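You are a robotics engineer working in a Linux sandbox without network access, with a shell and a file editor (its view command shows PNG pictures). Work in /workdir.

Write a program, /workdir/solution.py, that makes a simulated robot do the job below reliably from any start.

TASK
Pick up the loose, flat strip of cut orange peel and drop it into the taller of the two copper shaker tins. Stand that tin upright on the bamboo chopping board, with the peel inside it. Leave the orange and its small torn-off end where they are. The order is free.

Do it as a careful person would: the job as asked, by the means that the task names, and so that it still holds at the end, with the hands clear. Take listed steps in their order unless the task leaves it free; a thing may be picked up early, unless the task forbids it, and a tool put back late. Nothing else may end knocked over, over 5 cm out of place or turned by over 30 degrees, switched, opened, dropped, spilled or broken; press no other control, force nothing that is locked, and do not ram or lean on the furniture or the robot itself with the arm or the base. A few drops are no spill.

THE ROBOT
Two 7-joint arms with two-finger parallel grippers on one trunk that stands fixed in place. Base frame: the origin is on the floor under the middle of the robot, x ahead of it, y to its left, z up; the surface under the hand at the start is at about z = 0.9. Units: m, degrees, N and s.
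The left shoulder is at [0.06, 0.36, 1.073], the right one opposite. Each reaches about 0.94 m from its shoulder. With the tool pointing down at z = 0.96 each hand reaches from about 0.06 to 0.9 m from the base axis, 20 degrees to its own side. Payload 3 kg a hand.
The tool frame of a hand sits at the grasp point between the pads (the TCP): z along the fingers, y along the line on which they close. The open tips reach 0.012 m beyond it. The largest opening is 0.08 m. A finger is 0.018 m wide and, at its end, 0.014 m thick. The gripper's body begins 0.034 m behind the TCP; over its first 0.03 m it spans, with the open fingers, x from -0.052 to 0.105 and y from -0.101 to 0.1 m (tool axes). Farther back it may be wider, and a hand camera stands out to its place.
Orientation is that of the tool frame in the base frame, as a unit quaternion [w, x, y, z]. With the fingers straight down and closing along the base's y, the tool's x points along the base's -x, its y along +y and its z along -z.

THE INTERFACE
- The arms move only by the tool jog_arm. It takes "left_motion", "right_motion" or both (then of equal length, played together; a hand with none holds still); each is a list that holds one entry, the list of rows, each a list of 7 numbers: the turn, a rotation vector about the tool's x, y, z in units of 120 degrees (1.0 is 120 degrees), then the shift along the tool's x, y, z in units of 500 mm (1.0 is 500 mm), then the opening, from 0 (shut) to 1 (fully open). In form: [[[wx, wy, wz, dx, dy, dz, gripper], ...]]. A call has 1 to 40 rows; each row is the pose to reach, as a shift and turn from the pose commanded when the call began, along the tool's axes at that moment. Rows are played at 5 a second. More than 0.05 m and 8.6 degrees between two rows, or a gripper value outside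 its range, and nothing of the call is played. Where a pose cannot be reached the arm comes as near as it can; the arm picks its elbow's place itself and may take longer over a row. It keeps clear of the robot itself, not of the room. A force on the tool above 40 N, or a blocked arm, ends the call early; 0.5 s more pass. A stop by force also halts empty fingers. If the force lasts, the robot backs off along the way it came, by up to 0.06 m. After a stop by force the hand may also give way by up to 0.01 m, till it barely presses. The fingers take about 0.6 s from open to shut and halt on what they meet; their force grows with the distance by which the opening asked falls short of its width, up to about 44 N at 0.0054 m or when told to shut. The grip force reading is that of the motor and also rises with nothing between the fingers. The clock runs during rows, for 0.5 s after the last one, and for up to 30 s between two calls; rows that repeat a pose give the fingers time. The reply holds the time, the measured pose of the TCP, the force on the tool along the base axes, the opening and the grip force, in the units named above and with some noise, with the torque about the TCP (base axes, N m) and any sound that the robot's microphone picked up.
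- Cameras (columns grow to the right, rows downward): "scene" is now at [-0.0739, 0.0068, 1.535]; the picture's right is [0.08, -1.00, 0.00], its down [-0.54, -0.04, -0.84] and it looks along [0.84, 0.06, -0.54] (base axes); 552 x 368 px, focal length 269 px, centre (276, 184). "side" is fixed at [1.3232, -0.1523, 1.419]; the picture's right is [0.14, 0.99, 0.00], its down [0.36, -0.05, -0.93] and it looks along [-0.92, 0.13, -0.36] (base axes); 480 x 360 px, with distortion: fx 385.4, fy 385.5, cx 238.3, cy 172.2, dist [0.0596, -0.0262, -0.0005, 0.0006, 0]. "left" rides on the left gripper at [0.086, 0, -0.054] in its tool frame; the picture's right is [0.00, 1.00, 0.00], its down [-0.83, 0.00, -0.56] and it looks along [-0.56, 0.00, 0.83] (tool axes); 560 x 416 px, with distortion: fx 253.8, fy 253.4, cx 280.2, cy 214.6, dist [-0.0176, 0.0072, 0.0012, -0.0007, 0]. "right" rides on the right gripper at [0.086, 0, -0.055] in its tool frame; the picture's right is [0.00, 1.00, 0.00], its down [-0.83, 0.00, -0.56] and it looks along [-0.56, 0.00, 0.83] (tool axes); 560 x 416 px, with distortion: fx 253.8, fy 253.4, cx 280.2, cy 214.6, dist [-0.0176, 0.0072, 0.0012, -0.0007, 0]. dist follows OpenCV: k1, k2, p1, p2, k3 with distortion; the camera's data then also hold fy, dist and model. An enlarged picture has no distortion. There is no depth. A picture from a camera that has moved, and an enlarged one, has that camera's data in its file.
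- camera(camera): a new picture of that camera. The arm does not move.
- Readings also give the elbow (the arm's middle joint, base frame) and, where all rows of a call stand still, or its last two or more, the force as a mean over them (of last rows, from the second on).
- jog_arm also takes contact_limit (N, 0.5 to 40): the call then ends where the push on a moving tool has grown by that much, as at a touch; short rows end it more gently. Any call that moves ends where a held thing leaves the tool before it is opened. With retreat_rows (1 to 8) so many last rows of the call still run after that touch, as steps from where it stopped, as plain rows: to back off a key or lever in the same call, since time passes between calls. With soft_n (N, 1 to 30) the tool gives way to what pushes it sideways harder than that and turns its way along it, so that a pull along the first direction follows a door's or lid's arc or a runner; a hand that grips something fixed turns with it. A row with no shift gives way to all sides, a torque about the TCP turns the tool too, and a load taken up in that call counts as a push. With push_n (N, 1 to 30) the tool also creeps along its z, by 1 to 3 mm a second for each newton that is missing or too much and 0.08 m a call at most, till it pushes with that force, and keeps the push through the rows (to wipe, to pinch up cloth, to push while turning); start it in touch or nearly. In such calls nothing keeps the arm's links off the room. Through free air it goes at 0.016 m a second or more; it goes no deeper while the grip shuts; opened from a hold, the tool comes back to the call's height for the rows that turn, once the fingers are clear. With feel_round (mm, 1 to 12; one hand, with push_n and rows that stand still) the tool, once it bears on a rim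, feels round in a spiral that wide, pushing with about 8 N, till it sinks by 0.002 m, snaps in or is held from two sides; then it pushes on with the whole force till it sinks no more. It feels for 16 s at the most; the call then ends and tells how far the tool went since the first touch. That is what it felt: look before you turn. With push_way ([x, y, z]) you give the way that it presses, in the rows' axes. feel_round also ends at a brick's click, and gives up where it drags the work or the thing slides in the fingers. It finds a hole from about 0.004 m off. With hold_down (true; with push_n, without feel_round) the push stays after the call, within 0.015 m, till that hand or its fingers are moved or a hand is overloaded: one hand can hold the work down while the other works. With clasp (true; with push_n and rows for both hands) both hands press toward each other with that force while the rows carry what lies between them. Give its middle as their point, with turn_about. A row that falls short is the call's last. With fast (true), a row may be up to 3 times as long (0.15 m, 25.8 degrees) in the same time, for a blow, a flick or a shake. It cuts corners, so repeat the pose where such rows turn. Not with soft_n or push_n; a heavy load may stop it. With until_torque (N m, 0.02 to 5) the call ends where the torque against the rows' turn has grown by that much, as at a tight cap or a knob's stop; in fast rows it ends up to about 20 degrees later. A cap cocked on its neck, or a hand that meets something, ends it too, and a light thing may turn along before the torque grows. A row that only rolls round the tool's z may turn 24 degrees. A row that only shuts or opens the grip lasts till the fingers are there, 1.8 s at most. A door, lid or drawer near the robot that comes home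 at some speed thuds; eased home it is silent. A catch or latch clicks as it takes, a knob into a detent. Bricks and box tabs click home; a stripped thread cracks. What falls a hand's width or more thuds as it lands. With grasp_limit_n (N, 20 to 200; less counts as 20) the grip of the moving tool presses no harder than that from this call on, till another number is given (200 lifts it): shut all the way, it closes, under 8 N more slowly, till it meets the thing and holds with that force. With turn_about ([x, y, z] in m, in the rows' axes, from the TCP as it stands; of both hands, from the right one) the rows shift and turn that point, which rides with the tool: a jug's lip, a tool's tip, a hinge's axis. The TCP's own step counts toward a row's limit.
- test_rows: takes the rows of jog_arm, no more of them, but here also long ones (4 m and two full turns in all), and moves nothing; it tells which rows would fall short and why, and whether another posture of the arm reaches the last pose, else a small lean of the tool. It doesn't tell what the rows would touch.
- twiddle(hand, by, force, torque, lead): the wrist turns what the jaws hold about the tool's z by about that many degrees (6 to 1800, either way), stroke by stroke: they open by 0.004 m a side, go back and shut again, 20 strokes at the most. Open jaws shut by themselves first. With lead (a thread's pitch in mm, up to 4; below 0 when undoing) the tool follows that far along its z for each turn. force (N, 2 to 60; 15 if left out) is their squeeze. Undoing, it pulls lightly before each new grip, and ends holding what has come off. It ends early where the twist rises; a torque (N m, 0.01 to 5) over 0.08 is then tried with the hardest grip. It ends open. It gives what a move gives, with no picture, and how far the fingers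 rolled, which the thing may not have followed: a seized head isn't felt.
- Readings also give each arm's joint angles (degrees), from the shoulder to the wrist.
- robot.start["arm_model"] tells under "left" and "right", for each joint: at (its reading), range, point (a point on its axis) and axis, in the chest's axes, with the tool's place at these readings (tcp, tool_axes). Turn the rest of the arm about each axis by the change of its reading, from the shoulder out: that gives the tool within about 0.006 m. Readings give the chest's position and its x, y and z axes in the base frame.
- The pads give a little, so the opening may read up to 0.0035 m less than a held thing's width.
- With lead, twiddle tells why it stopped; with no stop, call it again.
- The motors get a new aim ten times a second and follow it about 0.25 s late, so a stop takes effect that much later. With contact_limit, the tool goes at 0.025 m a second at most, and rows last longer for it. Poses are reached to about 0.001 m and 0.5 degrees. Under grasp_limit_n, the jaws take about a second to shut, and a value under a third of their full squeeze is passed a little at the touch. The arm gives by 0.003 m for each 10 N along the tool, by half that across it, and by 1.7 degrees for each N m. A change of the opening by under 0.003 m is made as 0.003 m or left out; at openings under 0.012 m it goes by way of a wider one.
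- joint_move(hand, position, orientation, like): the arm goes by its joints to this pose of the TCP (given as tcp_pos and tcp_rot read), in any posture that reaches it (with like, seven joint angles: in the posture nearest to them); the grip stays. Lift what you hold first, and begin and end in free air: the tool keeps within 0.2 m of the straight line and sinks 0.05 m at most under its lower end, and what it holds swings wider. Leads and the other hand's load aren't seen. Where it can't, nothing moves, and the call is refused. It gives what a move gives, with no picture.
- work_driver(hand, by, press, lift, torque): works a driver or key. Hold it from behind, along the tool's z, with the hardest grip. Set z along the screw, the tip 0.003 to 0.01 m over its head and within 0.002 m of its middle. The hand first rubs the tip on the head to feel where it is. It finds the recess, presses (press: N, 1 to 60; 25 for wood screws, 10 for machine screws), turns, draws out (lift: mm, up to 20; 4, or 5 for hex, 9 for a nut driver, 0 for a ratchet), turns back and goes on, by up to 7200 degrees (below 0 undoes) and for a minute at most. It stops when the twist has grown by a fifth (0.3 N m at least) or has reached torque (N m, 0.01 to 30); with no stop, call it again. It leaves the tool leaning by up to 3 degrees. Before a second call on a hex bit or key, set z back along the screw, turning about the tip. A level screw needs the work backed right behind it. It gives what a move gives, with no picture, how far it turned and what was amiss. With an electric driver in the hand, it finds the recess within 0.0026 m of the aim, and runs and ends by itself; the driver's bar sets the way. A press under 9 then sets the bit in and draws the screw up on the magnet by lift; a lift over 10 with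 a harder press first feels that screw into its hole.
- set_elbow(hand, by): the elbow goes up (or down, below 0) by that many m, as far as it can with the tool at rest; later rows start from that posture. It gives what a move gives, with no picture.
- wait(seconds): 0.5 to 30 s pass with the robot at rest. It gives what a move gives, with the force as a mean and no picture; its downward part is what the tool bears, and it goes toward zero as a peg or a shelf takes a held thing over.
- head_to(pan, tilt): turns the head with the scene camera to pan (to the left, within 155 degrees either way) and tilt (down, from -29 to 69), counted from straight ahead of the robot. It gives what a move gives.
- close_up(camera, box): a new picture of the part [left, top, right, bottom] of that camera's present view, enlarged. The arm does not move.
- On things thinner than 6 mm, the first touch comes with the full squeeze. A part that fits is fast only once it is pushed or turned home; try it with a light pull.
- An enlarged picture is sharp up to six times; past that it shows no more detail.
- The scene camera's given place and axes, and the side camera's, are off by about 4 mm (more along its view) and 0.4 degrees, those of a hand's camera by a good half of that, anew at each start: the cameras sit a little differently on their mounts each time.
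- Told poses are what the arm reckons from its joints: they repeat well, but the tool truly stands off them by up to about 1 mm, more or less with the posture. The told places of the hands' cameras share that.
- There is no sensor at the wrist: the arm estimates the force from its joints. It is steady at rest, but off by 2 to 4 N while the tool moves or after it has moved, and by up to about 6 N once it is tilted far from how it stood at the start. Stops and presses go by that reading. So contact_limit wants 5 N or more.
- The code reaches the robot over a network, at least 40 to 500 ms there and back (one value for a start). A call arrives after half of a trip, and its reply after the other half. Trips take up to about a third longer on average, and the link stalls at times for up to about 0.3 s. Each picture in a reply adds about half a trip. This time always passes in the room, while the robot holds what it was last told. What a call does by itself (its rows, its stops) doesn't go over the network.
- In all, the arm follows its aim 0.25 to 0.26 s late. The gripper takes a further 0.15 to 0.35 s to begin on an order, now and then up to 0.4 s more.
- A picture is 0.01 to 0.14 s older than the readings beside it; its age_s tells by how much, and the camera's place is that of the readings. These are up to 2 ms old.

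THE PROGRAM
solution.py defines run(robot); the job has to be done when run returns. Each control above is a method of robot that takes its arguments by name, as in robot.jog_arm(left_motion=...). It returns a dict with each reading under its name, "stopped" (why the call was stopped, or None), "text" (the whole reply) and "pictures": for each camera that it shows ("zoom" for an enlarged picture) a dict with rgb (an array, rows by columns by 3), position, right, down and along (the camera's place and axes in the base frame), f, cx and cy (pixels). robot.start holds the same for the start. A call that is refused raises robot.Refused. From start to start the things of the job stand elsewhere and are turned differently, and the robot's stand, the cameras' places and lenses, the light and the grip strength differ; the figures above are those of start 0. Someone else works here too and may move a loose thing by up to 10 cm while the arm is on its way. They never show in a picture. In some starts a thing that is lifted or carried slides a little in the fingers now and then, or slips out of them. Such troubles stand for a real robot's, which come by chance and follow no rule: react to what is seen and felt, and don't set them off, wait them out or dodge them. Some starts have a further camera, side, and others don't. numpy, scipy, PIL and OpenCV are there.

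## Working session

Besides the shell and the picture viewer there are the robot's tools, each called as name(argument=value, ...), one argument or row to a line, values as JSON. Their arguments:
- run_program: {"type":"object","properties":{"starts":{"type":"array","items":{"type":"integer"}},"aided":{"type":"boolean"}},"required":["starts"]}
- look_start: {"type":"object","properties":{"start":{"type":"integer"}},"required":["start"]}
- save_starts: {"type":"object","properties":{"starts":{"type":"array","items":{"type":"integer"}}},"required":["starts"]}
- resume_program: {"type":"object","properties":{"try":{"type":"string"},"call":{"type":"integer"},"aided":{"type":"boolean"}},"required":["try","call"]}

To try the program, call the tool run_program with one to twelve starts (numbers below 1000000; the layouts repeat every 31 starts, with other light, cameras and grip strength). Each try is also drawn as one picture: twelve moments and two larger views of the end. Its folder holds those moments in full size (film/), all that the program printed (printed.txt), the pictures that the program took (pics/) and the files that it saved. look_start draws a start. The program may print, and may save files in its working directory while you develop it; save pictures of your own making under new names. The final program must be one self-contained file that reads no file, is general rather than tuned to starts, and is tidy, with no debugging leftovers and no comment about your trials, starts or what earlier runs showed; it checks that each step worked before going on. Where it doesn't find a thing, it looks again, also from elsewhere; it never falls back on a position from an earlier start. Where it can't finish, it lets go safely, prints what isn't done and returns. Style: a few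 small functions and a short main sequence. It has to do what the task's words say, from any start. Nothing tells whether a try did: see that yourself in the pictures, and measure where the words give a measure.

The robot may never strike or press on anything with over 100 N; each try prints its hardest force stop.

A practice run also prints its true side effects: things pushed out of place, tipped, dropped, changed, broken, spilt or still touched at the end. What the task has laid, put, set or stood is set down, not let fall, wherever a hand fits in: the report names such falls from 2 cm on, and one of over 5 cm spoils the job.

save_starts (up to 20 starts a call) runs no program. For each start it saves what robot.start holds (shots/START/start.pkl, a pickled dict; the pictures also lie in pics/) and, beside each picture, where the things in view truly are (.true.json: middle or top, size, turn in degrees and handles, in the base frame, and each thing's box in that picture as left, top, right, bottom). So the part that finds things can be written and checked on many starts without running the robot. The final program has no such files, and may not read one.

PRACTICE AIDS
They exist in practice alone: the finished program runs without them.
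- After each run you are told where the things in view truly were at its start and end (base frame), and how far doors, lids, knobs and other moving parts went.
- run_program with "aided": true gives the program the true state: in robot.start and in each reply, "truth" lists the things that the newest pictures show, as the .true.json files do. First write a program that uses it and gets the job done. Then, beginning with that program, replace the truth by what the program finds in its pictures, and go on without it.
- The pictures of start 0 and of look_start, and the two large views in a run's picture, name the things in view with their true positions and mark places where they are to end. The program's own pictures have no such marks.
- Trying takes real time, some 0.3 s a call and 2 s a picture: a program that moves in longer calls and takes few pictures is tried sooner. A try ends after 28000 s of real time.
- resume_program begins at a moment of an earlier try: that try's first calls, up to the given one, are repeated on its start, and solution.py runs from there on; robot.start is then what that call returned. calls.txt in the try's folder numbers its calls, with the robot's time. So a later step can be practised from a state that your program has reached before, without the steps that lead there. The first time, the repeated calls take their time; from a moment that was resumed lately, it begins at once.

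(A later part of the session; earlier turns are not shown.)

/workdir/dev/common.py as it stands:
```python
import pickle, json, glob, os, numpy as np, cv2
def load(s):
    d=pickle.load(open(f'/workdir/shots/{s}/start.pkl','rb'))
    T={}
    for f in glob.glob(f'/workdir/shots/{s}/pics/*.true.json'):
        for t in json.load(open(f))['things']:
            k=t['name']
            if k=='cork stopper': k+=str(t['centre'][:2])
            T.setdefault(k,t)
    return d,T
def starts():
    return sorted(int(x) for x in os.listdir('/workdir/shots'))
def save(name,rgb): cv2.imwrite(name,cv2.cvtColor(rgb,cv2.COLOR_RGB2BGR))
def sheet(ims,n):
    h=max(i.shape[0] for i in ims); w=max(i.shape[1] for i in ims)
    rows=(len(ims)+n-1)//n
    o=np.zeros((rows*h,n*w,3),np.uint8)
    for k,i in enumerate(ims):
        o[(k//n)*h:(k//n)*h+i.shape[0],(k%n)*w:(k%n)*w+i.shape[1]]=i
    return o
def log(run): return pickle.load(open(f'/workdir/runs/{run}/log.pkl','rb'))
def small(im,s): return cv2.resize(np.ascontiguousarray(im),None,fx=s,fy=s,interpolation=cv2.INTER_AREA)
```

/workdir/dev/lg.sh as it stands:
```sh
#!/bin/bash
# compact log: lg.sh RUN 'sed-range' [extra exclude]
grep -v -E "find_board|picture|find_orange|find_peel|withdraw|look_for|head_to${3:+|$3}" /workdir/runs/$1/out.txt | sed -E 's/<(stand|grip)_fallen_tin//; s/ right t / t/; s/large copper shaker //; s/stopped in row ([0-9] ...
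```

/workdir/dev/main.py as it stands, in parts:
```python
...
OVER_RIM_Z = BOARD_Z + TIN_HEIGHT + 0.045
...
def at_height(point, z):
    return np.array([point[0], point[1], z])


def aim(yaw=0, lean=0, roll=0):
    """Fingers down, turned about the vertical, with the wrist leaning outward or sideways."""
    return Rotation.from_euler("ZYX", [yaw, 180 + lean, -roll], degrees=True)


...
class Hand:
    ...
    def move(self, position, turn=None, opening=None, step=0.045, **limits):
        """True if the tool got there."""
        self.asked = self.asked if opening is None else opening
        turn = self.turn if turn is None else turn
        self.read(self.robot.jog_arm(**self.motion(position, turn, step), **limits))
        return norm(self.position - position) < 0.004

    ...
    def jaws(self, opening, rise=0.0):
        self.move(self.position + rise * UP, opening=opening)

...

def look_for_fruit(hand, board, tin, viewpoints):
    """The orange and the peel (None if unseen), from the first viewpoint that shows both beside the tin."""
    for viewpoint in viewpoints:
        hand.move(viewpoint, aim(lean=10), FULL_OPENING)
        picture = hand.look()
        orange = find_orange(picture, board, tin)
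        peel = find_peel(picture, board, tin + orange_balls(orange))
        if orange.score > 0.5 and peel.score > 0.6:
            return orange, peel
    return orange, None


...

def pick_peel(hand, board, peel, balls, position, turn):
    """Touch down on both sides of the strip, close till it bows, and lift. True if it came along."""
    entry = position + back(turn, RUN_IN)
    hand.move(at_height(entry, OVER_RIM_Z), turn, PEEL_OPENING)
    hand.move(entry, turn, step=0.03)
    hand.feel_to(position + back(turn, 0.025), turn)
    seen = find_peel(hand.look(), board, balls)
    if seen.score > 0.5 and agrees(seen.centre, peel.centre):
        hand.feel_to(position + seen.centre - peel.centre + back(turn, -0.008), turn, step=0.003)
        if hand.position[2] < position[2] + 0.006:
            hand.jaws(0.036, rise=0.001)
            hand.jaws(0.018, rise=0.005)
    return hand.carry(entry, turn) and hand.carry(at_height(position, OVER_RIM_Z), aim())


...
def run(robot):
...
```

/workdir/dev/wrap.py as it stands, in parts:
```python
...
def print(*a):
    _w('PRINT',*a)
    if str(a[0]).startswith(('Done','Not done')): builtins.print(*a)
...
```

```bash
cd /workdir; for r in 033_start7 033_start12; do echo == $r; grep -E "TRUTH|find_fallen|PRINT" runs/$r/out.txt | head -5; done; for r in 033_start8 033_start3; do echo == $r; W=130 dev/lg.sh $r 1,44p 'find_rim|free_spot|grip_fallen_tin<'; done; sed -n 1,14p runs/033_start8/calls.txt | tr '\n' ';'
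```

```text
== 033_start7
    find_fallen_tin [ 0.558 -0.482  0.945] 12 0.2
    find_fallen_tin [ 0.585 -0.482  0.945] -165 0.24
    find_fallen_tin [ 0.531 -0.482  0.945] -159 0.23
PRINT Not done: the tin is not seen on the board, nor the peel in it (the tall tin was not found).
== 033_start12
      TRUTH large copper shaker tin [-0.332, -0.074, 0.038] -> [-0.339, -0.077, 0.038] 85
    find_fallen_tin [ 0.459 -0.566  0.945] -45 0.23
    find_fallen_tin [ 0.552 -0.551  0.945] -162 0.25
    find_fallen_tin [ 0.543 -0.557  0.945] -171 0.24
PRINT Not done: the tin is not seen on the board, nor the peel in it (the tall tin was not found).
== 033_start8
 find_fallen_tin [ 0.573 -0.344 0.945] -66 0.83
 find_fallen_tin [ 0.5775 -0.3395 0.938 ] -64 0.85
14 clasp_tin t47.7 [0.5451, -0.2745, 1.0321] F [-1.0, 0.1, 0.3] o 0.0796 0.0 
15 clasp_tin t50.1 [0.5463, -0.2742, 0.9926] F [0.5, 1.0, 0.2] o 0.0796 0.0 
16 clasp_tin t57.0 [0.5465, -0.2729, 0.9314] F [1.4, 1.0, 1.0] o 0.0796 0.0 STOP31 change 
17 clasp_tin t58.4 [0.5459, -0.2736, 0.9313] F [-0.7, 0.5, -0.6] o 0.0796 0.1 STOP3 changed 
18 clasp_tin t60.1 [0.5457, -0.2733, 0.9329] F [0.8, -0.6, -1.1] o 0.064 22.0 
 TRUTH tin [0.576, -0.341, 0.938] -> [0.555, -0.297, 0.939] 86
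21 clasp_tin t66.5 [0.5234, -0.2286, 1.0364] F [-0.8, 1.3, -0.8] o 0.08 0.0 
22 clasp_tin t70.0 [0.5461, -0.2747, 0.9968] F [0.4, 0.7, -0.7] o 0.08 0.2 
23 clasp_tin t76.2 [0.5457, -0.274, 0.94] F [-1.0, 0.8, 0.3] o 0.08 0.1 STOP28 change 
24 clasp_tin t77.6 [0.5465, -0.274, 0.9398] F [0.4, 0.2, 0.5] o 0.08 0.1 STOP4 changed 
25 clasp_tin t79.7 [0.5455, -0.2737, 0.9413] F [-0.6, -0.3, 0.6] o 0.0729 22.5 
 TRUTH tin [0.556, -0.297, 0.939] -> [0.556, -0.297, 0.959] 85
26 stand_fallen_tin t81.0 [0.5452, -0.2738, 0.9613] F [-0.2, 1.4, -3.2] o 0.0729 22.1 
 TRUTH tin [0.556, -0.297, 0.959] -> [0.557, -0.296, 1.229] 85
27 stand_fallen_tin t84.4 [0.5462, -0.2724, 1.2309] F [-0.9, 1.5, -1.7] o 0.0729 22.5 
 TRUTH tin [0.557, -0.296, 1.229] -> [0.545, 0.024, 1.227] 85
28 stand_fallen_tin t88.5 [0.5455, 0.05, 1.2299] F [-0.9, 1.4, -2.0] o 0.0729 22.1 
 TRUTH tin [0.545, 0.024, 1.227] -> [0.55, 0.047, 1.174] 2
29 stand_fallen_tin t93.4 [0.5458, 0.0487, 1.1498] F [-0.9, 1.1, -3.8] o 0.0729 22.4 
 TRUTH tin [0.55, 0.047, 1.174] -> [0.55, 0.047, 1.038] 2
30 stand_fallen_tin t95.5 [0.5462, 0.0485, 1.013] F [-0.5, 0.2, -3.2] o 0.0729 21.7 
 TRUTH tin [0.55, 0.047, 1.038] -> [0.55, 0.047, 1.008] 2
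31 let_go t100.1 [0.546, 0.0489, 0.9827] F [0.9, -0.4, -2.6] o 0.0725 21.3 STOP20 change 
32 let_go t102.0 [0.5459, 0.0493, 0.9823] F [0.7, 1.8, -1.7] o 0.0725 21.9 STOP6 changed 
 TRUTH tin [0.55, 0.048, 1.007] -> [0.55, 0.05, 1.007] 0
33 let_go t103.4 [0.546, 0.0493, 0.9824] F [0.7, 1.6, -0.8] o 0.08 0.1 
34 stand_fallen_tin t105.2 [0.4774, 0.0611, 0.9892] F [-0.5, 0.5, -0.2] o 0.08 0.2 
35 stand_fallen_tin t107.7 [0.4782, 0.0598, 1.2302] F [1.3, 0.9, -2.0] o 0.08 0.1 
36 stand_fallen_tin t112.6 [0.4784, 0.0608, 1.2298] F [-0.4, 0.5, -1.1] o 0.08 0.0 
== 033_start3
 find_fallen_tin [ 0.543 -0.17 0.945] -99 0.77
 find_fallen_tin [ 0.543 -0.1775 0.938 ] -101 0.76
14 clasp_tin t44.2 [0.5558, -0.1058, 1.0327] F [0.1, 0.6, 0.9] o 0.0796 0.0 
15 clasp_tin t46.7 [0.5569, -0.1063, 0.9917] F [3.0, 1.9, -1.8] o 0.0796 0.0 
16 clasp_tin t49.3 [0.5572, -0.1057, 0.9819] F [1.0, 2.3, 1.3] o 0.0796 0.0 STOP10 change
 TRUTH tin [0.543, -0.177, 0.938] -> [0.538, -0.176, 0.937] 85
 TRUTH bitters bottle [0.67, -0.146, 0.984] -> [0.676, -0.15, 0.986] 3
 TRUTH bitters cap [0.67, -0.146, 1.062] -> [0.68, -0.152, 1.063] 3
17 clasp_tin t54.9 [0.5564, -0.1061, 0.932] F [0.5, 2.0, -0.8] o 0.0796 0.0 STOP25 change
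 TRUTH bitters cap [0.68, -0.152, 1.063] -> [0.678, -0.151, 1.063] 2
18 clasp_tin t56.2 [0.5563, -0.1059, 0.9311] F [-0.7, 1.5, -2.0] o 0.0796 0.0 STOP3 changed
 TRUTH tin [0.537, -0.176, 0.937] -> [0.54, -0.178, 0.938] 85
19 clasp_tin t57.7 [0.556, -0.1064, 0.9323] F [-1.3, 2.1, -0.9] o 0.0642 35.6 
 TRUTH tin [0.54, -0.178, 0.938] -> [0.544, -0.156, 0.938] 85
 TRUTH torn orange end [0.582, -0.067, 0.917] -> [0.585, -0.055, 0.917] 0
 TRUTH bitters bottle [0.676, -0.15, 0.985] -> [0.673, -0.147, 0.984] 0
 TRUTH bitters cap [0.678, -0.151, 1.063] -> [0.673, -0.147, 1.062] 0
 TRUTH tin [0.545, -0.155, 0.938] -> [0.55, -0.156, 0.937] 85
 TRUTH torn orange end [0.586, -0.054, 0.917] -> [0.59, -0.054, 0.917] 0
23 clasp_tin t64.1 [0.5599, -0.0847, 1.0364] F [0.5, 0.3, 0.0] o 0.0801 0.0 
24 clasp_tin t67.4 [0.5529, -0.1324, 0.9969] F [0.3, 2.4, -1.6] o 0.0801 0.1 
25 clasp_tin t71.0 [0.5528, -0.1322, 0.9772] F [-0.5, 1.3, 1.0] o 0.0801 0.0 STOP15 change
26 clasp_tin t72.6 [0.5527, -0.1321, 0.9763] F [-0.7, 2.1, 3.2] o 0.0801 0.0 STOP5 changed
27 let_go t73.8 [0.5529, -0.1322, 0.9764] F [-0.4, 2.2, 2.8] o 0.0801 0.1 
28 stand_fallen_tin t75.6 [0.5525, -0.1326, 1.0458] F [-0.7, 0.7, 1.2] o 0.0801 0.1 
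29 stand_fallen_tin t77.5 [0.5537, -0.1327, 1.231] F [0.5, 1.5, 0.4] o 0.0801 0.0 
30 stand_fallen_tin t78.7 [0.5539, -0.133, 1.23] F [-0.1, 0.7, 0.9] o 0.0801 0.0 
 find_fallen_tin [ 0.549 -0.146 0.945] -102 0.78
 find_fallen_tin [ 0.549 -0.1565 0.938 ] -104 0.75
43 clasp_tin t103.0 [0.5671, -0.0857, 1.0323] F [0.7, -0.3, 0.4] o 0.0801 0.1 
44 clasp_tin t105.4 [0.5664, -0.086, 0.9924] F [1.4, 1.2, -0.2] o 0.0801 0.0 
45 clasp_tin t112.2 [0.5673, -0.0858, 0.9309] F [0.4, 0.4, -0.6] o 0.0801 0.0 STOP31 change
46 clasp_tin t113.5 [0.5671, -0.0852, 0.9308] F [0.1, 2.4, -0.5] o 0.0801 0.0 STOP4 changed
47 clasp_tin t115.2 [0.5669, -0.0857, 0.9322] F [-0.1, 1.6, -0.4] o 0.0642 36.4 
 TRUTH torn orange end [0.59, -0.054, 0.917] -> [0.592, -0.053, 0.917] 0
 TRUTH bitters cap [0.674, -0.149, 1.063] -> [0.674, -0.147, 1.062] 0
51 clasp_tin t120.8 [0.5677, -0.0837, 1.0362] F [-0.3, 2.5, -0.3] o 0.0801 0.0 
52 clasp_tin t124.2 [0.5566, -0.1316, 0.9967] F [-0.7, 1.5, 0.6] o 0.0801 0.0 
 TRUTH bitters cap [0.674, -0.147, 1.062] -> [0.676, -0.147, 1.063] 1
53 clasp_tin t127.7 [0.5557, -0.1315, 0.9781] F [-1.3, 1.3, 3.2] o 0.0801 0.2 STOP15 change
 TRUTH bitters bottle [0.675, -0.147, 0.985] -> [0.682, -0.148, 0.986] 5
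 TRUTH bitters cap [0.676, -0.147, 1.063] -> [0.689, -0.15, 1.064] 5
54 clasp_tin t132.1 [0.5558, -0.1315, 0.9393] F [0.0, 2.1, 2.3] o 0.0801 0.0 STOP19 change
55 clasp_tin t133.5 [0.5565, -0.1315, 0.9393] F [-1.0, 1.6, 1.2] o 0.0801 0.0 STOP4 changed
1 1.6 s jog_arm;2 3.5 s jog_arm;3 4.7 s jog_arm;4 6.2 s jog_arm;5 8.6 s jog_arm;6 9.8 s jog_arm;7 11.1 s jog_arm;8 12.5 s jog_arm;9 15.5 s jog_arm;10 17.1 s jog_arm;11 18.7 s jog_arm;12 22.4 s wait;13 23.5 s wait;14 24.9 s head_to;
```

```bash
cd /workdir; grep -c "above\|40 N" runs/033_start8/out.txt; cat > dev/slip.py <<'EOF'

# ======== practice prelude: lose the peel once on the way to the tin
_drop=drop_peel; _n=[0]
def drop_peel(hand,board,rim,offset):
    _n[0]+=1
    if _n[0]>1: return _drop(hand,board,rim,offset)
    f=[0,0.25,0.45,0.6][int(abs(rim[0]*1e4))%4]
    builtins.print('lost at',f)
    hand.move(hand.position+f*(at_height(rim,OVER_RIM_Z)-hand.position),aim()); hand.jaws(0.045)
EOF
cat dev/main.py dev/wrap.py dev/slip.py > solution.py
```

```text
0
```

run_program(
  starts=[44,45,46,47,48,49],
  aided=true,
)

```text
start 44: the program ran to its end; ended at 211 s after 143 calls; force stops 0; side effects: none; picture: runs/034_start44/film.png
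truly, at the start (base frame, m): orange peel middle [0.701, 0.151, 0.923]; large copper shaker tin middle [0.53, -0.238, 0.988], turned 0.0 degrees; chopping board top [0.628, 0.142, 0.918], turned 88.0 degrees; half-lifted orange peel middle [0.668, 0.163, 0.968], turned 90.0 degrees; part-peeled orange middle [0.641, 0.187, 0.955], turned 90.0 degrees; cork stopper middle [0.75, -0.139, 1.158], turned 129.0 degrees; bitters cap middle [0.67, -0.146, 1.062], turned 112.0 degrees; bamboo chopping board middle [0.628, 0.142, 0.909], turned 88.0 degrees
truly, at the end (base frame, m): orange peel middle [0.531, 0.048, 0.952]; large copper shaker tin middle [0.533, 0.071, 1.007], turned -3.0 degrees; chopping board top [0.628, 0.142, 0.918], turned 88.0 degrees; cork stopper middle [0.75, -0.139, 1.158], turned 129.0 degrees; bitters cap middle [0.67, -0.146, 1.062], turned 112.0 degrees; part-peeled orange middle [0.641, 0.187, 0.955], turned 90.0 degrees; half-lifted orange peel middle [0.668, 0.163, 0.968], turned 90.0 degrees; cork stopper middle [0.854, -0.209, 1.158], turned 142.0 degrees; bamboo chopping board middle [0.628, 0.142, 0.909], turned 88.0 degrees; bitters bottle middle [0.67, -0.146, 0.984], turned 112.0 degrees; gilt rocks glass middle [0.535, -0.45, 0.946], turned 110.0 degrees; gilt glass mug middle [0.686, -0.344, 0.946], turned 18.0 degrees; syrup pump middle [0.588, 0.65, 1.08], slid to -0.0 (shut 0.0, open 0.013); rye whiskey bottle middle [0.75, -0.139, 1.029], turned 129.0 degrees; tall copper jigger middle [0.65, -0.515, 0.961], turned 90.0 degrees
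truly, parts that move: syrup pump slides from 0 (shut) to 13 (open) mm: -0 at the start, -0 to -0 on the way, -0 at the end
lost at 0.6
Done: the tall tin stands on the board with the peel inside it.

start 45: the program ran to its end; ended at 296 s after 241 calls; force stops 0; side effects: none; picture: runs/034_start45/film.png
truly, at the start (base frame, m): orange peel middle [0.651, 0.151, 0.923]; large copper shaker tin middle [0.477, -0.183, 0.988], turned -114.0 degrees; chopping board top [0.578, 0.142, 0.918], turned 88.0 degrees; cork stopper middle [0.7, -0.139, 1.158], turned 129.0 degrees; bitters cap middle [0.62, -0.146, 1.062], turned 112.0 degrees; half-lifted orange peel middle [0.618, 0.163, 0.968], turned 90.0 degrees; part-peeled orange middle [0.591, 0.187, 0.955], turned 90.0 degrees; cork stopper middle [0.804, -0.209, 1.158], turned 142.0 degrees; bitters bottle middle [0.62, -0.146, 0.984], turned 112.0 degrees; bamboo chopping board middle [0.578, 0.142, 0.909], turned 88.0 degrees; rye whiskey bottle middle [0.7, -0.139, 1.029], turned 129.0 degrees; torn orange end middle [0.532, -0.067, 0.917], turned 90.0 degrees
truly, at the end (base frame, m): orange peel middle [0.806, -0.046, 0.904]; large copper shaker tin middle [0.505, 0.041, 1.007], turned -103.0 degrees; chopping board top [0.578, 0.142, 0.918], turned 88.0 degrees; cork stopper middle [0.699, -0.149, 1.158], turned 138.0 degrees; bitters cap middle [0.62, -0.146, 1.062], turned 112.0 degrees; part-peeled orange middle [0.591, 0.187, 0.955], turned 90.0 degrees; half-lifted orange peel middle [0.618, 0.163, 0.968], turned 90.0 degrees; cork stopper middle [0.805, -0.21, 1.158], turned 142.0 degrees; bamboo chopping board middle [0.578, 0.142, 0.909], turned 88.0 degrees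; bitters bottle middle [0.62, -0.146, 0.984], turned 112.0 degrees; rye whiskey bottle middle [0.699, -0.149, 1.029], turned 138.0 degrees; gilt glass mug middle [0.636, -0.344, 0.946], turned 18.0 degrees; gilt rocks glass middle [0.485, -0.45, 0.946], turned 110.0 degrees; tall copper jigger middle [0.6, -0.515, 0.961], turned 90.0 degrees
lost at 0.45
Not done: the peel is not seen in the tin (the tries are used up).

start 46: the program ran to its end; ended at 318 s after 196 calls; force stops 0; side effects: none; picture: runs/034_start46/film.png
truly, at the start (base frame, m): orange peel middle [0.651, 0.102, 0.923]; large copper shaker tin middle [0.454, -0.298, 0.988], turned 57.0 degrees; chopping board top [0.578, 0.093, 0.918], turned 88.0 degrees; cork stopper middle [0.7, -0.189, 1.158], turned 129.0 degrees; bitters cap middle [0.62, -0.195, 1.062], turned 112.0 degrees; cork stopper middle [0.804, -0.258, 1.158], turned 142.0 degrees; tall copper jigger middle [0.6, -0.565, 0.961], turned 90.0 degrees; gilt rocks glass middle [0.485, -0.5, 0.946], turned 110.0 degrees; gilt glass mug middle [0.637, -0.394, 0.946], turned 18.0 degrees; small copper shaker tin middle [0.475, -0.615, 0.964], turned 90.0 degrees; black muddler middle [0.59, -0.675, 1.004], turned 90.0 degrees; bitters bottle middle [0.62, -0.195, 0.984], turned 112.0 degrees; half-lifted orange peel middle [0.618, 0.113, 0.968], turned 90.0 degrees; part-peeled orange middle [0.591, 0.138, 0.955], turned 90.0 degrees; rye whiskey bottle middle [0.7, -0.189, 1.029], turned 129.0 degrees; wheat whiskey bottle middle [0.804, -0.258, 1.029], turned 142.0 degrees
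truly, at the end (base frame, m): orange peel middle [0.454, 0.052, 0.923]; large copper shaker tin middle [0.499, 0.002, 1.007], turned 58.0 degrees; chopping board top [0.578, 0.093, 0.918], turned 88.0 degrees; cork stopper middle [0.7, -0.189, 1.158], turned 129.0 degrees; bitters cap middle [0.62, -0.195, 1.062], turned 112.0 degrees; cork stopper middle [0.804, -0.258, 1.158], turned 142.0 degrees; part-peeled orange middle [0.591, 0.138, 0.955], turned 90.0 degrees; half-lifted orange peel middle [0.618, 0.113, 0.968], turned 90.0 degrees; syrup pump middle [0.538, 0.6, 1.08], slid to -0.0 (shut 0.0, open 0.013); bitters bottle middle [0.62, -0.195, 0.984], turned 112.0 degrees; rye whiskey bottle middle [0.7, -0.189, 1.029], turned 129.0 degrees; bamboo chopping board middle [0.578, 0.093, 0.909], turned 88.0 degrees; gilt glass mug middle [0.637, -0.394, 0.946], turned 18.0 degrees; wheat whiskey bottle middle [0.804, -0.258, 1.029], turned 142.0 degrees; gilt rocks glass middle [0.485, -0.5, 0.946], turned 110.0 degrees
truly, parts that move: syrup pump slides from 0 (shut) to 13 (open) mm: -0 at the start, -0 to -0 on the way, -0 at the end
lost at 0.45
Not done: the peel is not seen in the tin (the tries are used up).

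start 47: the program ran to its end; ended at 220 s after 111 calls; force stops 0; side effects: none; picture: runs/034_start47/film.png
truly, at the start (base frame, m): orange peel middle [0.701, 0.151, 0.923]; large copper shaker tin middle [0.526, -0.169, 0.988], turned -28.0 degrees; chopping board top [0.628, 0.142, 0.918], turned 88.0 degrees; cork stopper middle [0.75, -0.139, 1.158], turned 129.0 degrees; bitters cap middle [0.67, -0.146, 1.062], turned 112.0 degrees; bitters bottle middle [0.67, -0.146, 0.984], turned 112.0 degrees; cork stopper middle [0.854, -0.209, 1.158], turned 142.0 degrees; torn orange end middle [0.582, -0.067, 0.917], turned 90.0 degrees
truly, at the end (base frame, m): orange peel middle [0.56, 0.122, 0.923]; large copper shaker tin middle [0.69, 0.041, 1.007], turned -128.0 degrees; chopping board top [0.628, 0.142, 0.918], turned 88.0 degrees; cork stopper middle [0.75, -0.139, 1.158], turned 129.0 degrees; bitters cap middle [0.67, -0.146, 1.062], turned 112.0 degrees; part-peeled orange middle [0.641, 0.187, 0.955], turned 90.0 degrees; half-lifted orange peel middle [0.668, 0.163, 0.968], turned 90.0 degrees; cork stopper middle [0.854, -0.209, 1.158], turned 142.0 degrees; bamboo chopping board middle [0.628, 0.142, 0.909], turned 88.0 degrees; bitters bottle middle [0.67, -0.146, 0.984], turned 112.0 degrees; gilt rocks glass middle [0.534, -0.462, 0.946], turned 108.0 degrees; syrup pump middle [0.588, 0.65, 1.08], slid to -0.0 (shut 0.0, open 0.013); rye whiskey bottle middle [0.75, -0.139, 1.029], turned 129.0 degrees; gilt glass mug middle [0.701, -0.363, 0.946], turned 41.0 degrees; tall copper jigger middle [0.65, -0.515, 0.961], turned 90.0 degrees
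truly, parts that move: syrup pump slides from 0 (shut) to 13 (open) mm: -0 at the start, -0 to -0 on the way, -0 at the end; top bar-end unit drawer slides from 0 (shut) to 475 (open) mm: 0 at the start, 0 to 0 on the way, 0 at the end
lost at 0.6
Done: the tall tin stands on the board with the peel inside it.

start 48: the program ran to its end; ended at 126 s after 85 calls; force stops 0; side effects: none; picture: runs/034_start48/film.png
truly, at the start (base frame, m): orange peel middle [0.701, 0.152, 0.923]; large copper shaker tin middle [0.542, -0.213, 0.988], turned 156.0 degrees; chopping board top [0.628, 0.143, 0.918], turned 88.0 degrees; cork stopper middle [0.75, -0.139, 1.158], turned 129.0 degrees; bitters cap middle [0.67, -0.145, 1.062], turned 112.0 degrees; cork stopper middle [0.854, -0.208, 1.158], turned 142.0 degrees; part-peeled orange middle [0.641, 0.188, 0.955], turned 90.0 degrees; bitters bottle middle [0.67, -0.145, 0.984], turned 112.0 degrees; half-lifted orange peel middle [0.668, 0.163, 0.968], turned 90.0 degrees; rye whiskey bottle middle [0.75, -0.139, 1.029], turned 129.0 degrees; gilt glass mug middle [0.687, -0.344, 0.946], turned 18.0 degrees; bamboo chopping board middle [0.628, 0.143, 0.909], turned 88.0 degrees; wheat whiskey bottle middle [0.854, -0.208, 1.029], turned 142.0 degrees; torn orange end middle [0.582, -0.067, 0.917], turned 90.0 degrees
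truly, at the end (base frame, m): orange peel middle [0.56, 0.064, 0.954]; large copper shaker tin middle [0.556, 0.042, 1.007], turned 154.0 degrees; chopping board top [0.628, 0.143, 0.918], turned 88.0 degrees; cork stopper middle [0.75, -0.139, 1.158], turned 129.0 degrees; bitters cap middle [0.67, -0.145, 1.062], turned 112.0 degrees; part-peeled orange middle [0.641, 0.188, 0.955], turned 90.0 degrees; half-lifted orange peel middle [0.668, 0.163, 0.968], turned 90.0 degrees; cork stopper middle [0.854, -0.208, 1.158], turned 142.0 degrees; bamboo chopping board middle [0.628, 0.143, 0.909], turned 88.0 degrees; bitters bottle middle [0.67, -0.145, 0.984], turned 112.0 degrees; gilt rocks glass middle [0.535, -0.45, 0.946], turned 110.0 degrees; gilt glass mug middle [0.687, -0.344, 0.946], turned 18.0 degrees; syrup pump middle [0.588, 0.65, 1.08], slid to -0.0 (shut 0.0, open 0.013); rye whiskey bottle middle [0.75, -0.139, 1.029], turned 129.0 degrees; tall copper jigger middle [0.65, -0.515, 0.961], turned 90.0 degrees
truly, parts that move: syrup pump slides from 0 (shut) to 13 (open) mm: -0 at the start, -0 to -0 on the way, -0 at the end
lost at 0.25
Done: the tall tin stands on the board with the peel inside it.

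start 49: the program ran to its end; ended at 319 s after 202 calls; force stops 0; side effects: none; picture: runs/034_start49/film.png
truly, at the start (base frame, m): orange peel middle [0.701, 0.201, 0.923]; large copper shaker tin middle [0.558, -0.132, 0.988], turned 77.0 degrees; chopping board top [0.628, 0.192, 0.918], turned 88.0 degrees; bitters cap middle [0.67, -0.096, 1.062], turned 112.0 degrees; cork stopper middle [0.75, -0.089, 1.158], turned 129.0 degrees; bitters bottle middle [0.67, -0.096, 0.984], turned 112.0 degrees; half-lifted orange peel middle [0.668, 0.213, 0.968], turned 90.0 degrees; part-peeled orange middle [0.641, 0.237, 0.955], turned 90.0 degrees; cork stopper middle [0.854, -0.159, 1.158], turned 142.0 degrees; torn orange end middle [0.582, -0.017, 0.917], turned 90.0 degrees; rye whiskey bottle middle [0.75, -0.089, 1.029], turned 129.0 degrees
truly, at the end (base frame, m): orange peel middle [0.795, 0.144, 0.915]; large copper shaker tin middle [0.557, 0.094, 1.007], turned 77.0 degrees; chopping board top [0.628, 0.192, 0.918], turned 88.0 degrees; part-peeled orange middle [0.641, 0.237, 0.955], turned 90.0 degrees; half-lifted orange peel middle [0.668, 0.213, 0.968], turned 90.0 degrees; cork stopper middle [0.75, -0.089, 1.158], turned 129.0 degrees; bitters cap middle [0.67, -0.096, 1.062], turned 112.0 degrees; bamboo chopping board middle [0.628, 0.192, 0.909], turned 88.0 degrees; cork stopper middle [0.854, -0.159, 1.158], turned 142.0 degrees; gilt rocks glass middle [0.535, -0.4, 0.946], turned 110.0 degrees; tall copper jigger middle [0.65, -0.465, 0.961], turned 90.0 degrees; small copper shaker tin middle [0.525, -0.515, 0.964], turned 90.0 degrees; gilt glass mug middle [0.686, -0.294, 0.946], turned 18.0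 degrees; bitters bottle middle [0.67, -0.096, 0.984], turned 112.0 degrees
lost at 0.25
Not done: the peel is not seen in the tin (the tries are used up).
```

```bash
cd /workdir; for s in 47 45 46 49 44; do echo == $s; grep -E "TRUTH (orange peel|large|rye)|find_peel|find_orange|plan_grasp \[|plan_grasp None|PRINT|free_spot" runs/034_start$s/out.txt | sed -E 's/large copper shaker //; s/ +/ /g; s/\[[^]]*\] -> //' | awk '/lost|PRINT inside/{n++} {print}' | awk -v s=$s 'NR>(s==47?0:9)' | head -$([ $s = 47 ] && echo 50 || echo 26) | cut -c1-90; done
```

```text
== 47
 find_orange [0.6397 0.1899 0.957 ] 0 0.83
 find_peel [0.7013 0.1546 0.918 ] -152 0.92
 free_spot [0.546 0.053 0.918]
 TRUTH tin [0.523, -0.246, 0.938] 85
 find_orange [0.6397 0.19 0.957 ] 0 0.82
 find_peel [0.7012 0.1545 0.918 ] -151 0.93
 free_spot [0.546 0.053 0.918]
 TRUTH tin [0.53, -0.245, 0.938] 85
 TRUTH tin [0.524, -0.245, 0.938] 86
 TRUTH tin [0.534, -0.293, 0.938] 86
 TRUTH tin [0.535, -0.295, 0.938] 85
 TRUTH tin [0.534, -0.295, 0.939] 85
 TRUTH tin [0.534, -0.296, 0.959] 85
 TRUTH tin [0.533, -0.296, 1.228] 85
 TRUTH tin [0.546, 0.032, 1.227] 85
 TRUTH tin [0.551, 0.052, 1.172] 1
 TRUTH tin [0.549, 0.054, 1.034] 1
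 TRUTH tin [0.549, 0.053, 1.007] 1
PRINT inside 0.0 0.0771544
 find_orange [0.6395 0.19 0.957 ] 0 0.82
 find_peel [0.7016 0.1549 0.918 ] -153 0.94
 find_orange [0.6413 0.1899 0.957 ] 0 0.79
 find_peel [0.7008 0.1544 0.918 ] -153 0.94
 plan_grasp [0.7115 0.1599 0.932 ] [15. 25. 0.] 0.0016
 find_peel [0.6999 0.154 0.918 ] -153 0.91
 TRUTH orange peel [0.699, 0.154, 0.922] 
 TRUTH orange peel [0.7, 0.154, 0.924] 
 TRUTH orange peel [0.721, 0.16, 0.955] 
 TRUTH orange peel [0.708, 0.157, 1.116] 
 TRUTH orange peel [0.613, 0.094, 1.115] 
 TRUTH orange peel [0.56, 0.122, 0.923] 
PRINT inside 0.0 0.082510084
 find_orange [0.6396 0.19 0.957 ] 0 0.75
 find_peel [0.5619 0.1252 0.918 ] 73 0.66
 find_orange [0.6412 0.1903 0.957 ] 0 0.65
 find_peel [0.5608 0.1249 0.918 ] 73 0.67
 plan_grasp None
 find_orange [0.6411 0.1899 0.957 ] 0 0.76
 find_peel [0.5619 0.1254 0.918 ] 74 0.65
 free_spot [0.691 0.043 0.918]
 TRUTH tin [0.55, 0.052, 1.007] 0
 TRUTH tin [0.551, 0.052, 1.063] 0
 TRUTH tin [0.691, 0.041, 1.063] 0
 TRUTH tin [0.69, 0.041, 1.007] 0
PRINT inside 0.007433318758198513 0.97426397
PRINT Done: the tall tin stands on the board with the peel inside it.
== 45
 TRUTH tin [0.504, 0.043, 1.062] 1
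 TRUTH tin [0.504, 0.042, 1.007] 1
PRINT inside 0.0 0.088808335
 find_orange [0.5919 0.1872 0.957 ] 0 0.64
 find_peel [0.6503 0.1494 0.918 ] -152 0.96
 find_orange [0.5898 0.1856 0.957 ] 0 0.71
 find_peel [0.6495 0.1493 0.918 ] -154 0.95
 plan_grasp [0.6603 0.1546 0.932 ] [14. 25. -0.] 0.0018
 find_peel [0.6513 0.1485 0.918 ] -154 0.97
 TRUTH orange peel [0.65, 0.149, 0.922] 
 TRUTH orange peel [0.651, 0.149, 0.924] 
 TRUTH orange peel [0.669, 0.156, 0.954] 
 TRUTH orange peel [0.658, 0.152, 1.115] 
 TRUTH orange peel [0.587, 0.1, 1.115] 
 TRUTH orange peel [0.806, -0.046, 0.904] 
PRINT inside 0.0 0.08825979
 find_orange [0.5919 0.1859 0.957 ] 0 0.69
 find_peel [ 0.7987 -0.0487 0.9 ] -161 0.89
 find_orange [0.5949 0.1829 0.957 ] 0 0.66
 find_peel [ 0.8008 -0.0488 0.9 ] -162 0.93
 plan_grasp [ 0.8008 -0.0488 0.914 ] [ 18. -25. 0.] 0.1041
 TRUTH rye whiskey bottle [0.7, -0.145, 1.029] 1
 TRUTH rye whiskey bottle [0.699, -0.147, 1.03] 1
 find_peel [ 0.7874 -0.0554 0.9 ] -167 0.21
 TRUTH rye whiskey bottle [0.7, -0.147, 1.029] 0
PRINT inside 0.0 0.08218642
== 46
 TRUTH tin [0.499, 0.002, 1.007] 0
PRINT inside 0.0 0.07487949
 find_orange [0.5903 0.1418 0.957 ] 0 0.76
 find_peel [0.6521 0.1057 0.918 ] -154 0.93
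 find_orange [0.5921 0.1404 0.957 ] 0 0.77
 find_peel [0.6521 0.1054 0.918 ] -154 0.95
 plan_grasp [0.6629 0.1106 0.932 ] [26. 25. 0.] -0.0004
 find_peel [0.6507 0.1055 0.918 ] -154 0.95
 TRUTH orange peel [0.649, 0.103, 0.922] 
 TRUTH orange peel [0.65, 0.102, 0.925] 
 TRUTH orange peel [0.669, 0.112, 0.956] 
 TRUTH orange peel [0.659, 0.108, 1.116] 
 TRUTH orange peel [0.586, 0.061, 1.116] 
 TRUTH orange peel [0.454, 0.052, 0.923] 
PRINT inside 0.0 0.07506672
 find_orange [0.5903 0.1418 0.957 ] 0 0.71
 find_peel [0.4573 0.0552 0.918 ] 173 0.7
 find_orange [0.5841 0.1383 0.957 ] 0 0.6
 find_peel [0.4565 0.0548 0.918 ] 172 0.68
 plan_grasp [0.4446 0.0565 0.932 ] [ -8. -25. -0.] 0.0003
 find_peel [0.4397 0.0586 0.918 ] 172 0.82
PRINT inside 0.0 0.08038385
 find_orange [0.5931 0.1404 0.957 ] 0 0.72
 find_peel [0.4574 0.0553 0.918 ] 173 0.7
 find_orange [0.5839 0.1383 0.957 ] 0 0.58
 find_peel [0.4563 0.0548 0.918 ] 172 0.69
== 49
 find_orange [0.6415 0.2379 0.957 ] 0 0.79
 find_peel [0.7 0.203 0.918] -154 0.95
 plan_grasp [0.7108 0.2081 0.932 ] [26. 25. -0.] -0.0016
 find_peel [0.6977 0.2023 0.918 ] -153 0.91
 TRUTH orange peel [0.7, 0.203, 0.923] 
 TRUTH orange peel [0.72, 0.213, 0.955] 
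 TRUTH orange peel [0.71, 0.207, 1.115] 
 TRUTH orange peel [0.671, 0.18, 1.116] 
 TRUTH orange peel [0.795, 0.144, 0.915] 
PRINT inside 0.0 0.11172746
 find_orange [0.6412 0.2365 0.957 ] 0 0.75
 find_peel [0.7907 0.1448 0.9 ] 175 0.68
 find_orange [0.6429 0.2367 0.957 ] 0 0.74
 find_peel [0.7905 0.1452 0.9 ] 179 0.82
 plan_grasp [0.7905 0.1452 0.914 ] [-1. 0. 0.] 0.0338
 find_peel [0.7695 0.1461 0.918 ] 104 0.33
PRINT inside 0.0 0.10687094
 find_orange [0.6384 0.2379 0.957 ] 0 0.75
 find_peel [0.7906 0.1452 0.9 ] 178 0.71
 find_orange [0.6417 0.238 0.957 ] 0 0.74
 find_peel [0.7911 0.1452 0.9 ] -180 0.82
 plan_grasp [0.7911 0.1452 0.914 ] [0. 0. 0.] 0.0383
 find_peel [0.7692 0.1453 0.918 ] 113 0.32
PRINT inside 0.0 0.09364569
 find_orange [0.6411 0.2366 0.957 ] 0 0.75
 find_peel [0.7911 0.1452 0.9 ] 180 0.69
== 44
 TRUTH tin [0.555, 0.039, 1.007] 0
PRINT inside 0.0 0.064116895
 find_orange [0.6399 0.1873 0.957 ] 0 0.74
 find_peel [0.7016 0.1504 0.918 ] -155 0.92
 find_orange [0.6386 0.1861 0.957 ] 0 0.72
 find_peel [0.6997 0.1494 0.918 ] -153 0.9
 plan_grasp [0.7104 0.1548 0.932 ] [15. 25. 0.] 0.0028
 find_peel [0.7012 0.1508 0.918 ] -153 0.91
 TRUTH orange peel [0.701, 0.15, 0.924] 
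 TRUTH orange peel [0.72, 0.156, 0.955] 
 TRUTH orange peel [0.708, 0.152, 1.116] 
 TRUTH orange peel [0.614, 0.083, 1.115] 
 TRUTH orange peel [0.685, 0.131, 0.923] 
PRINT inside 0.0 0.06523128
 find_orange [0.6385 0.1871 0.957 ] 0 0.7
 find_peel [0.6865 0.1293 0.918 ] 85 0.93
 find_orange [0.6381 0.1877 0.957 ] 0 0.68
 find_peel [0.6862 0.1296 0.918 ] 86 0.91
 plan_grasp [0.6869 0.1416 0.932 ] [ 98. -25. -0.] -0.0025
 TRUTH tin [0.553, 0.043, 1.007] 0
 find_peel [0.6847 0.1343 0.918 ] 87 0.89
 TRUTH tin [0.552, 0.045, 1.007] 0
PRINT inside 0.0 0.05831671
 find_orange [0.6385 0.1872 0.957 ] 0 0.7
 find_peel [0.6869 0.1295 0.918 ] 85 0.93
 find_orange [0.6382 0.1878 0.957 ] 0 0.72
```

```bash
cd /workdir/dev; python - <<'EOF'
from common import *
ims=[]
def add(run,tag,idx):
    L=[e for e in log(run) if e['tag'].startswith(tag)]
    for i in idx:
        im=np.ascontiguousarray(L[i]['pic']['rgb']).copy(); cv2.putText(im,run[4:]+' '+tag+str(i),(4,14),0,.5,(0,255,0),1); ims.append(im)
add('034_start47','peel_is',[0,2]); add('034_start47','look_for',[5])
add('034_start46','look_for',[4]); add('034_start46','pick_peel',[1])
add('034_start49','look_for',[4]); add('034_start49','pick_peel',[1])
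add('034_start45','look_for',[4]); add('034_start45','pick_peel',[1])
save('s.png',sheet(ims,3))
EOF
```

```text
(no output)
```

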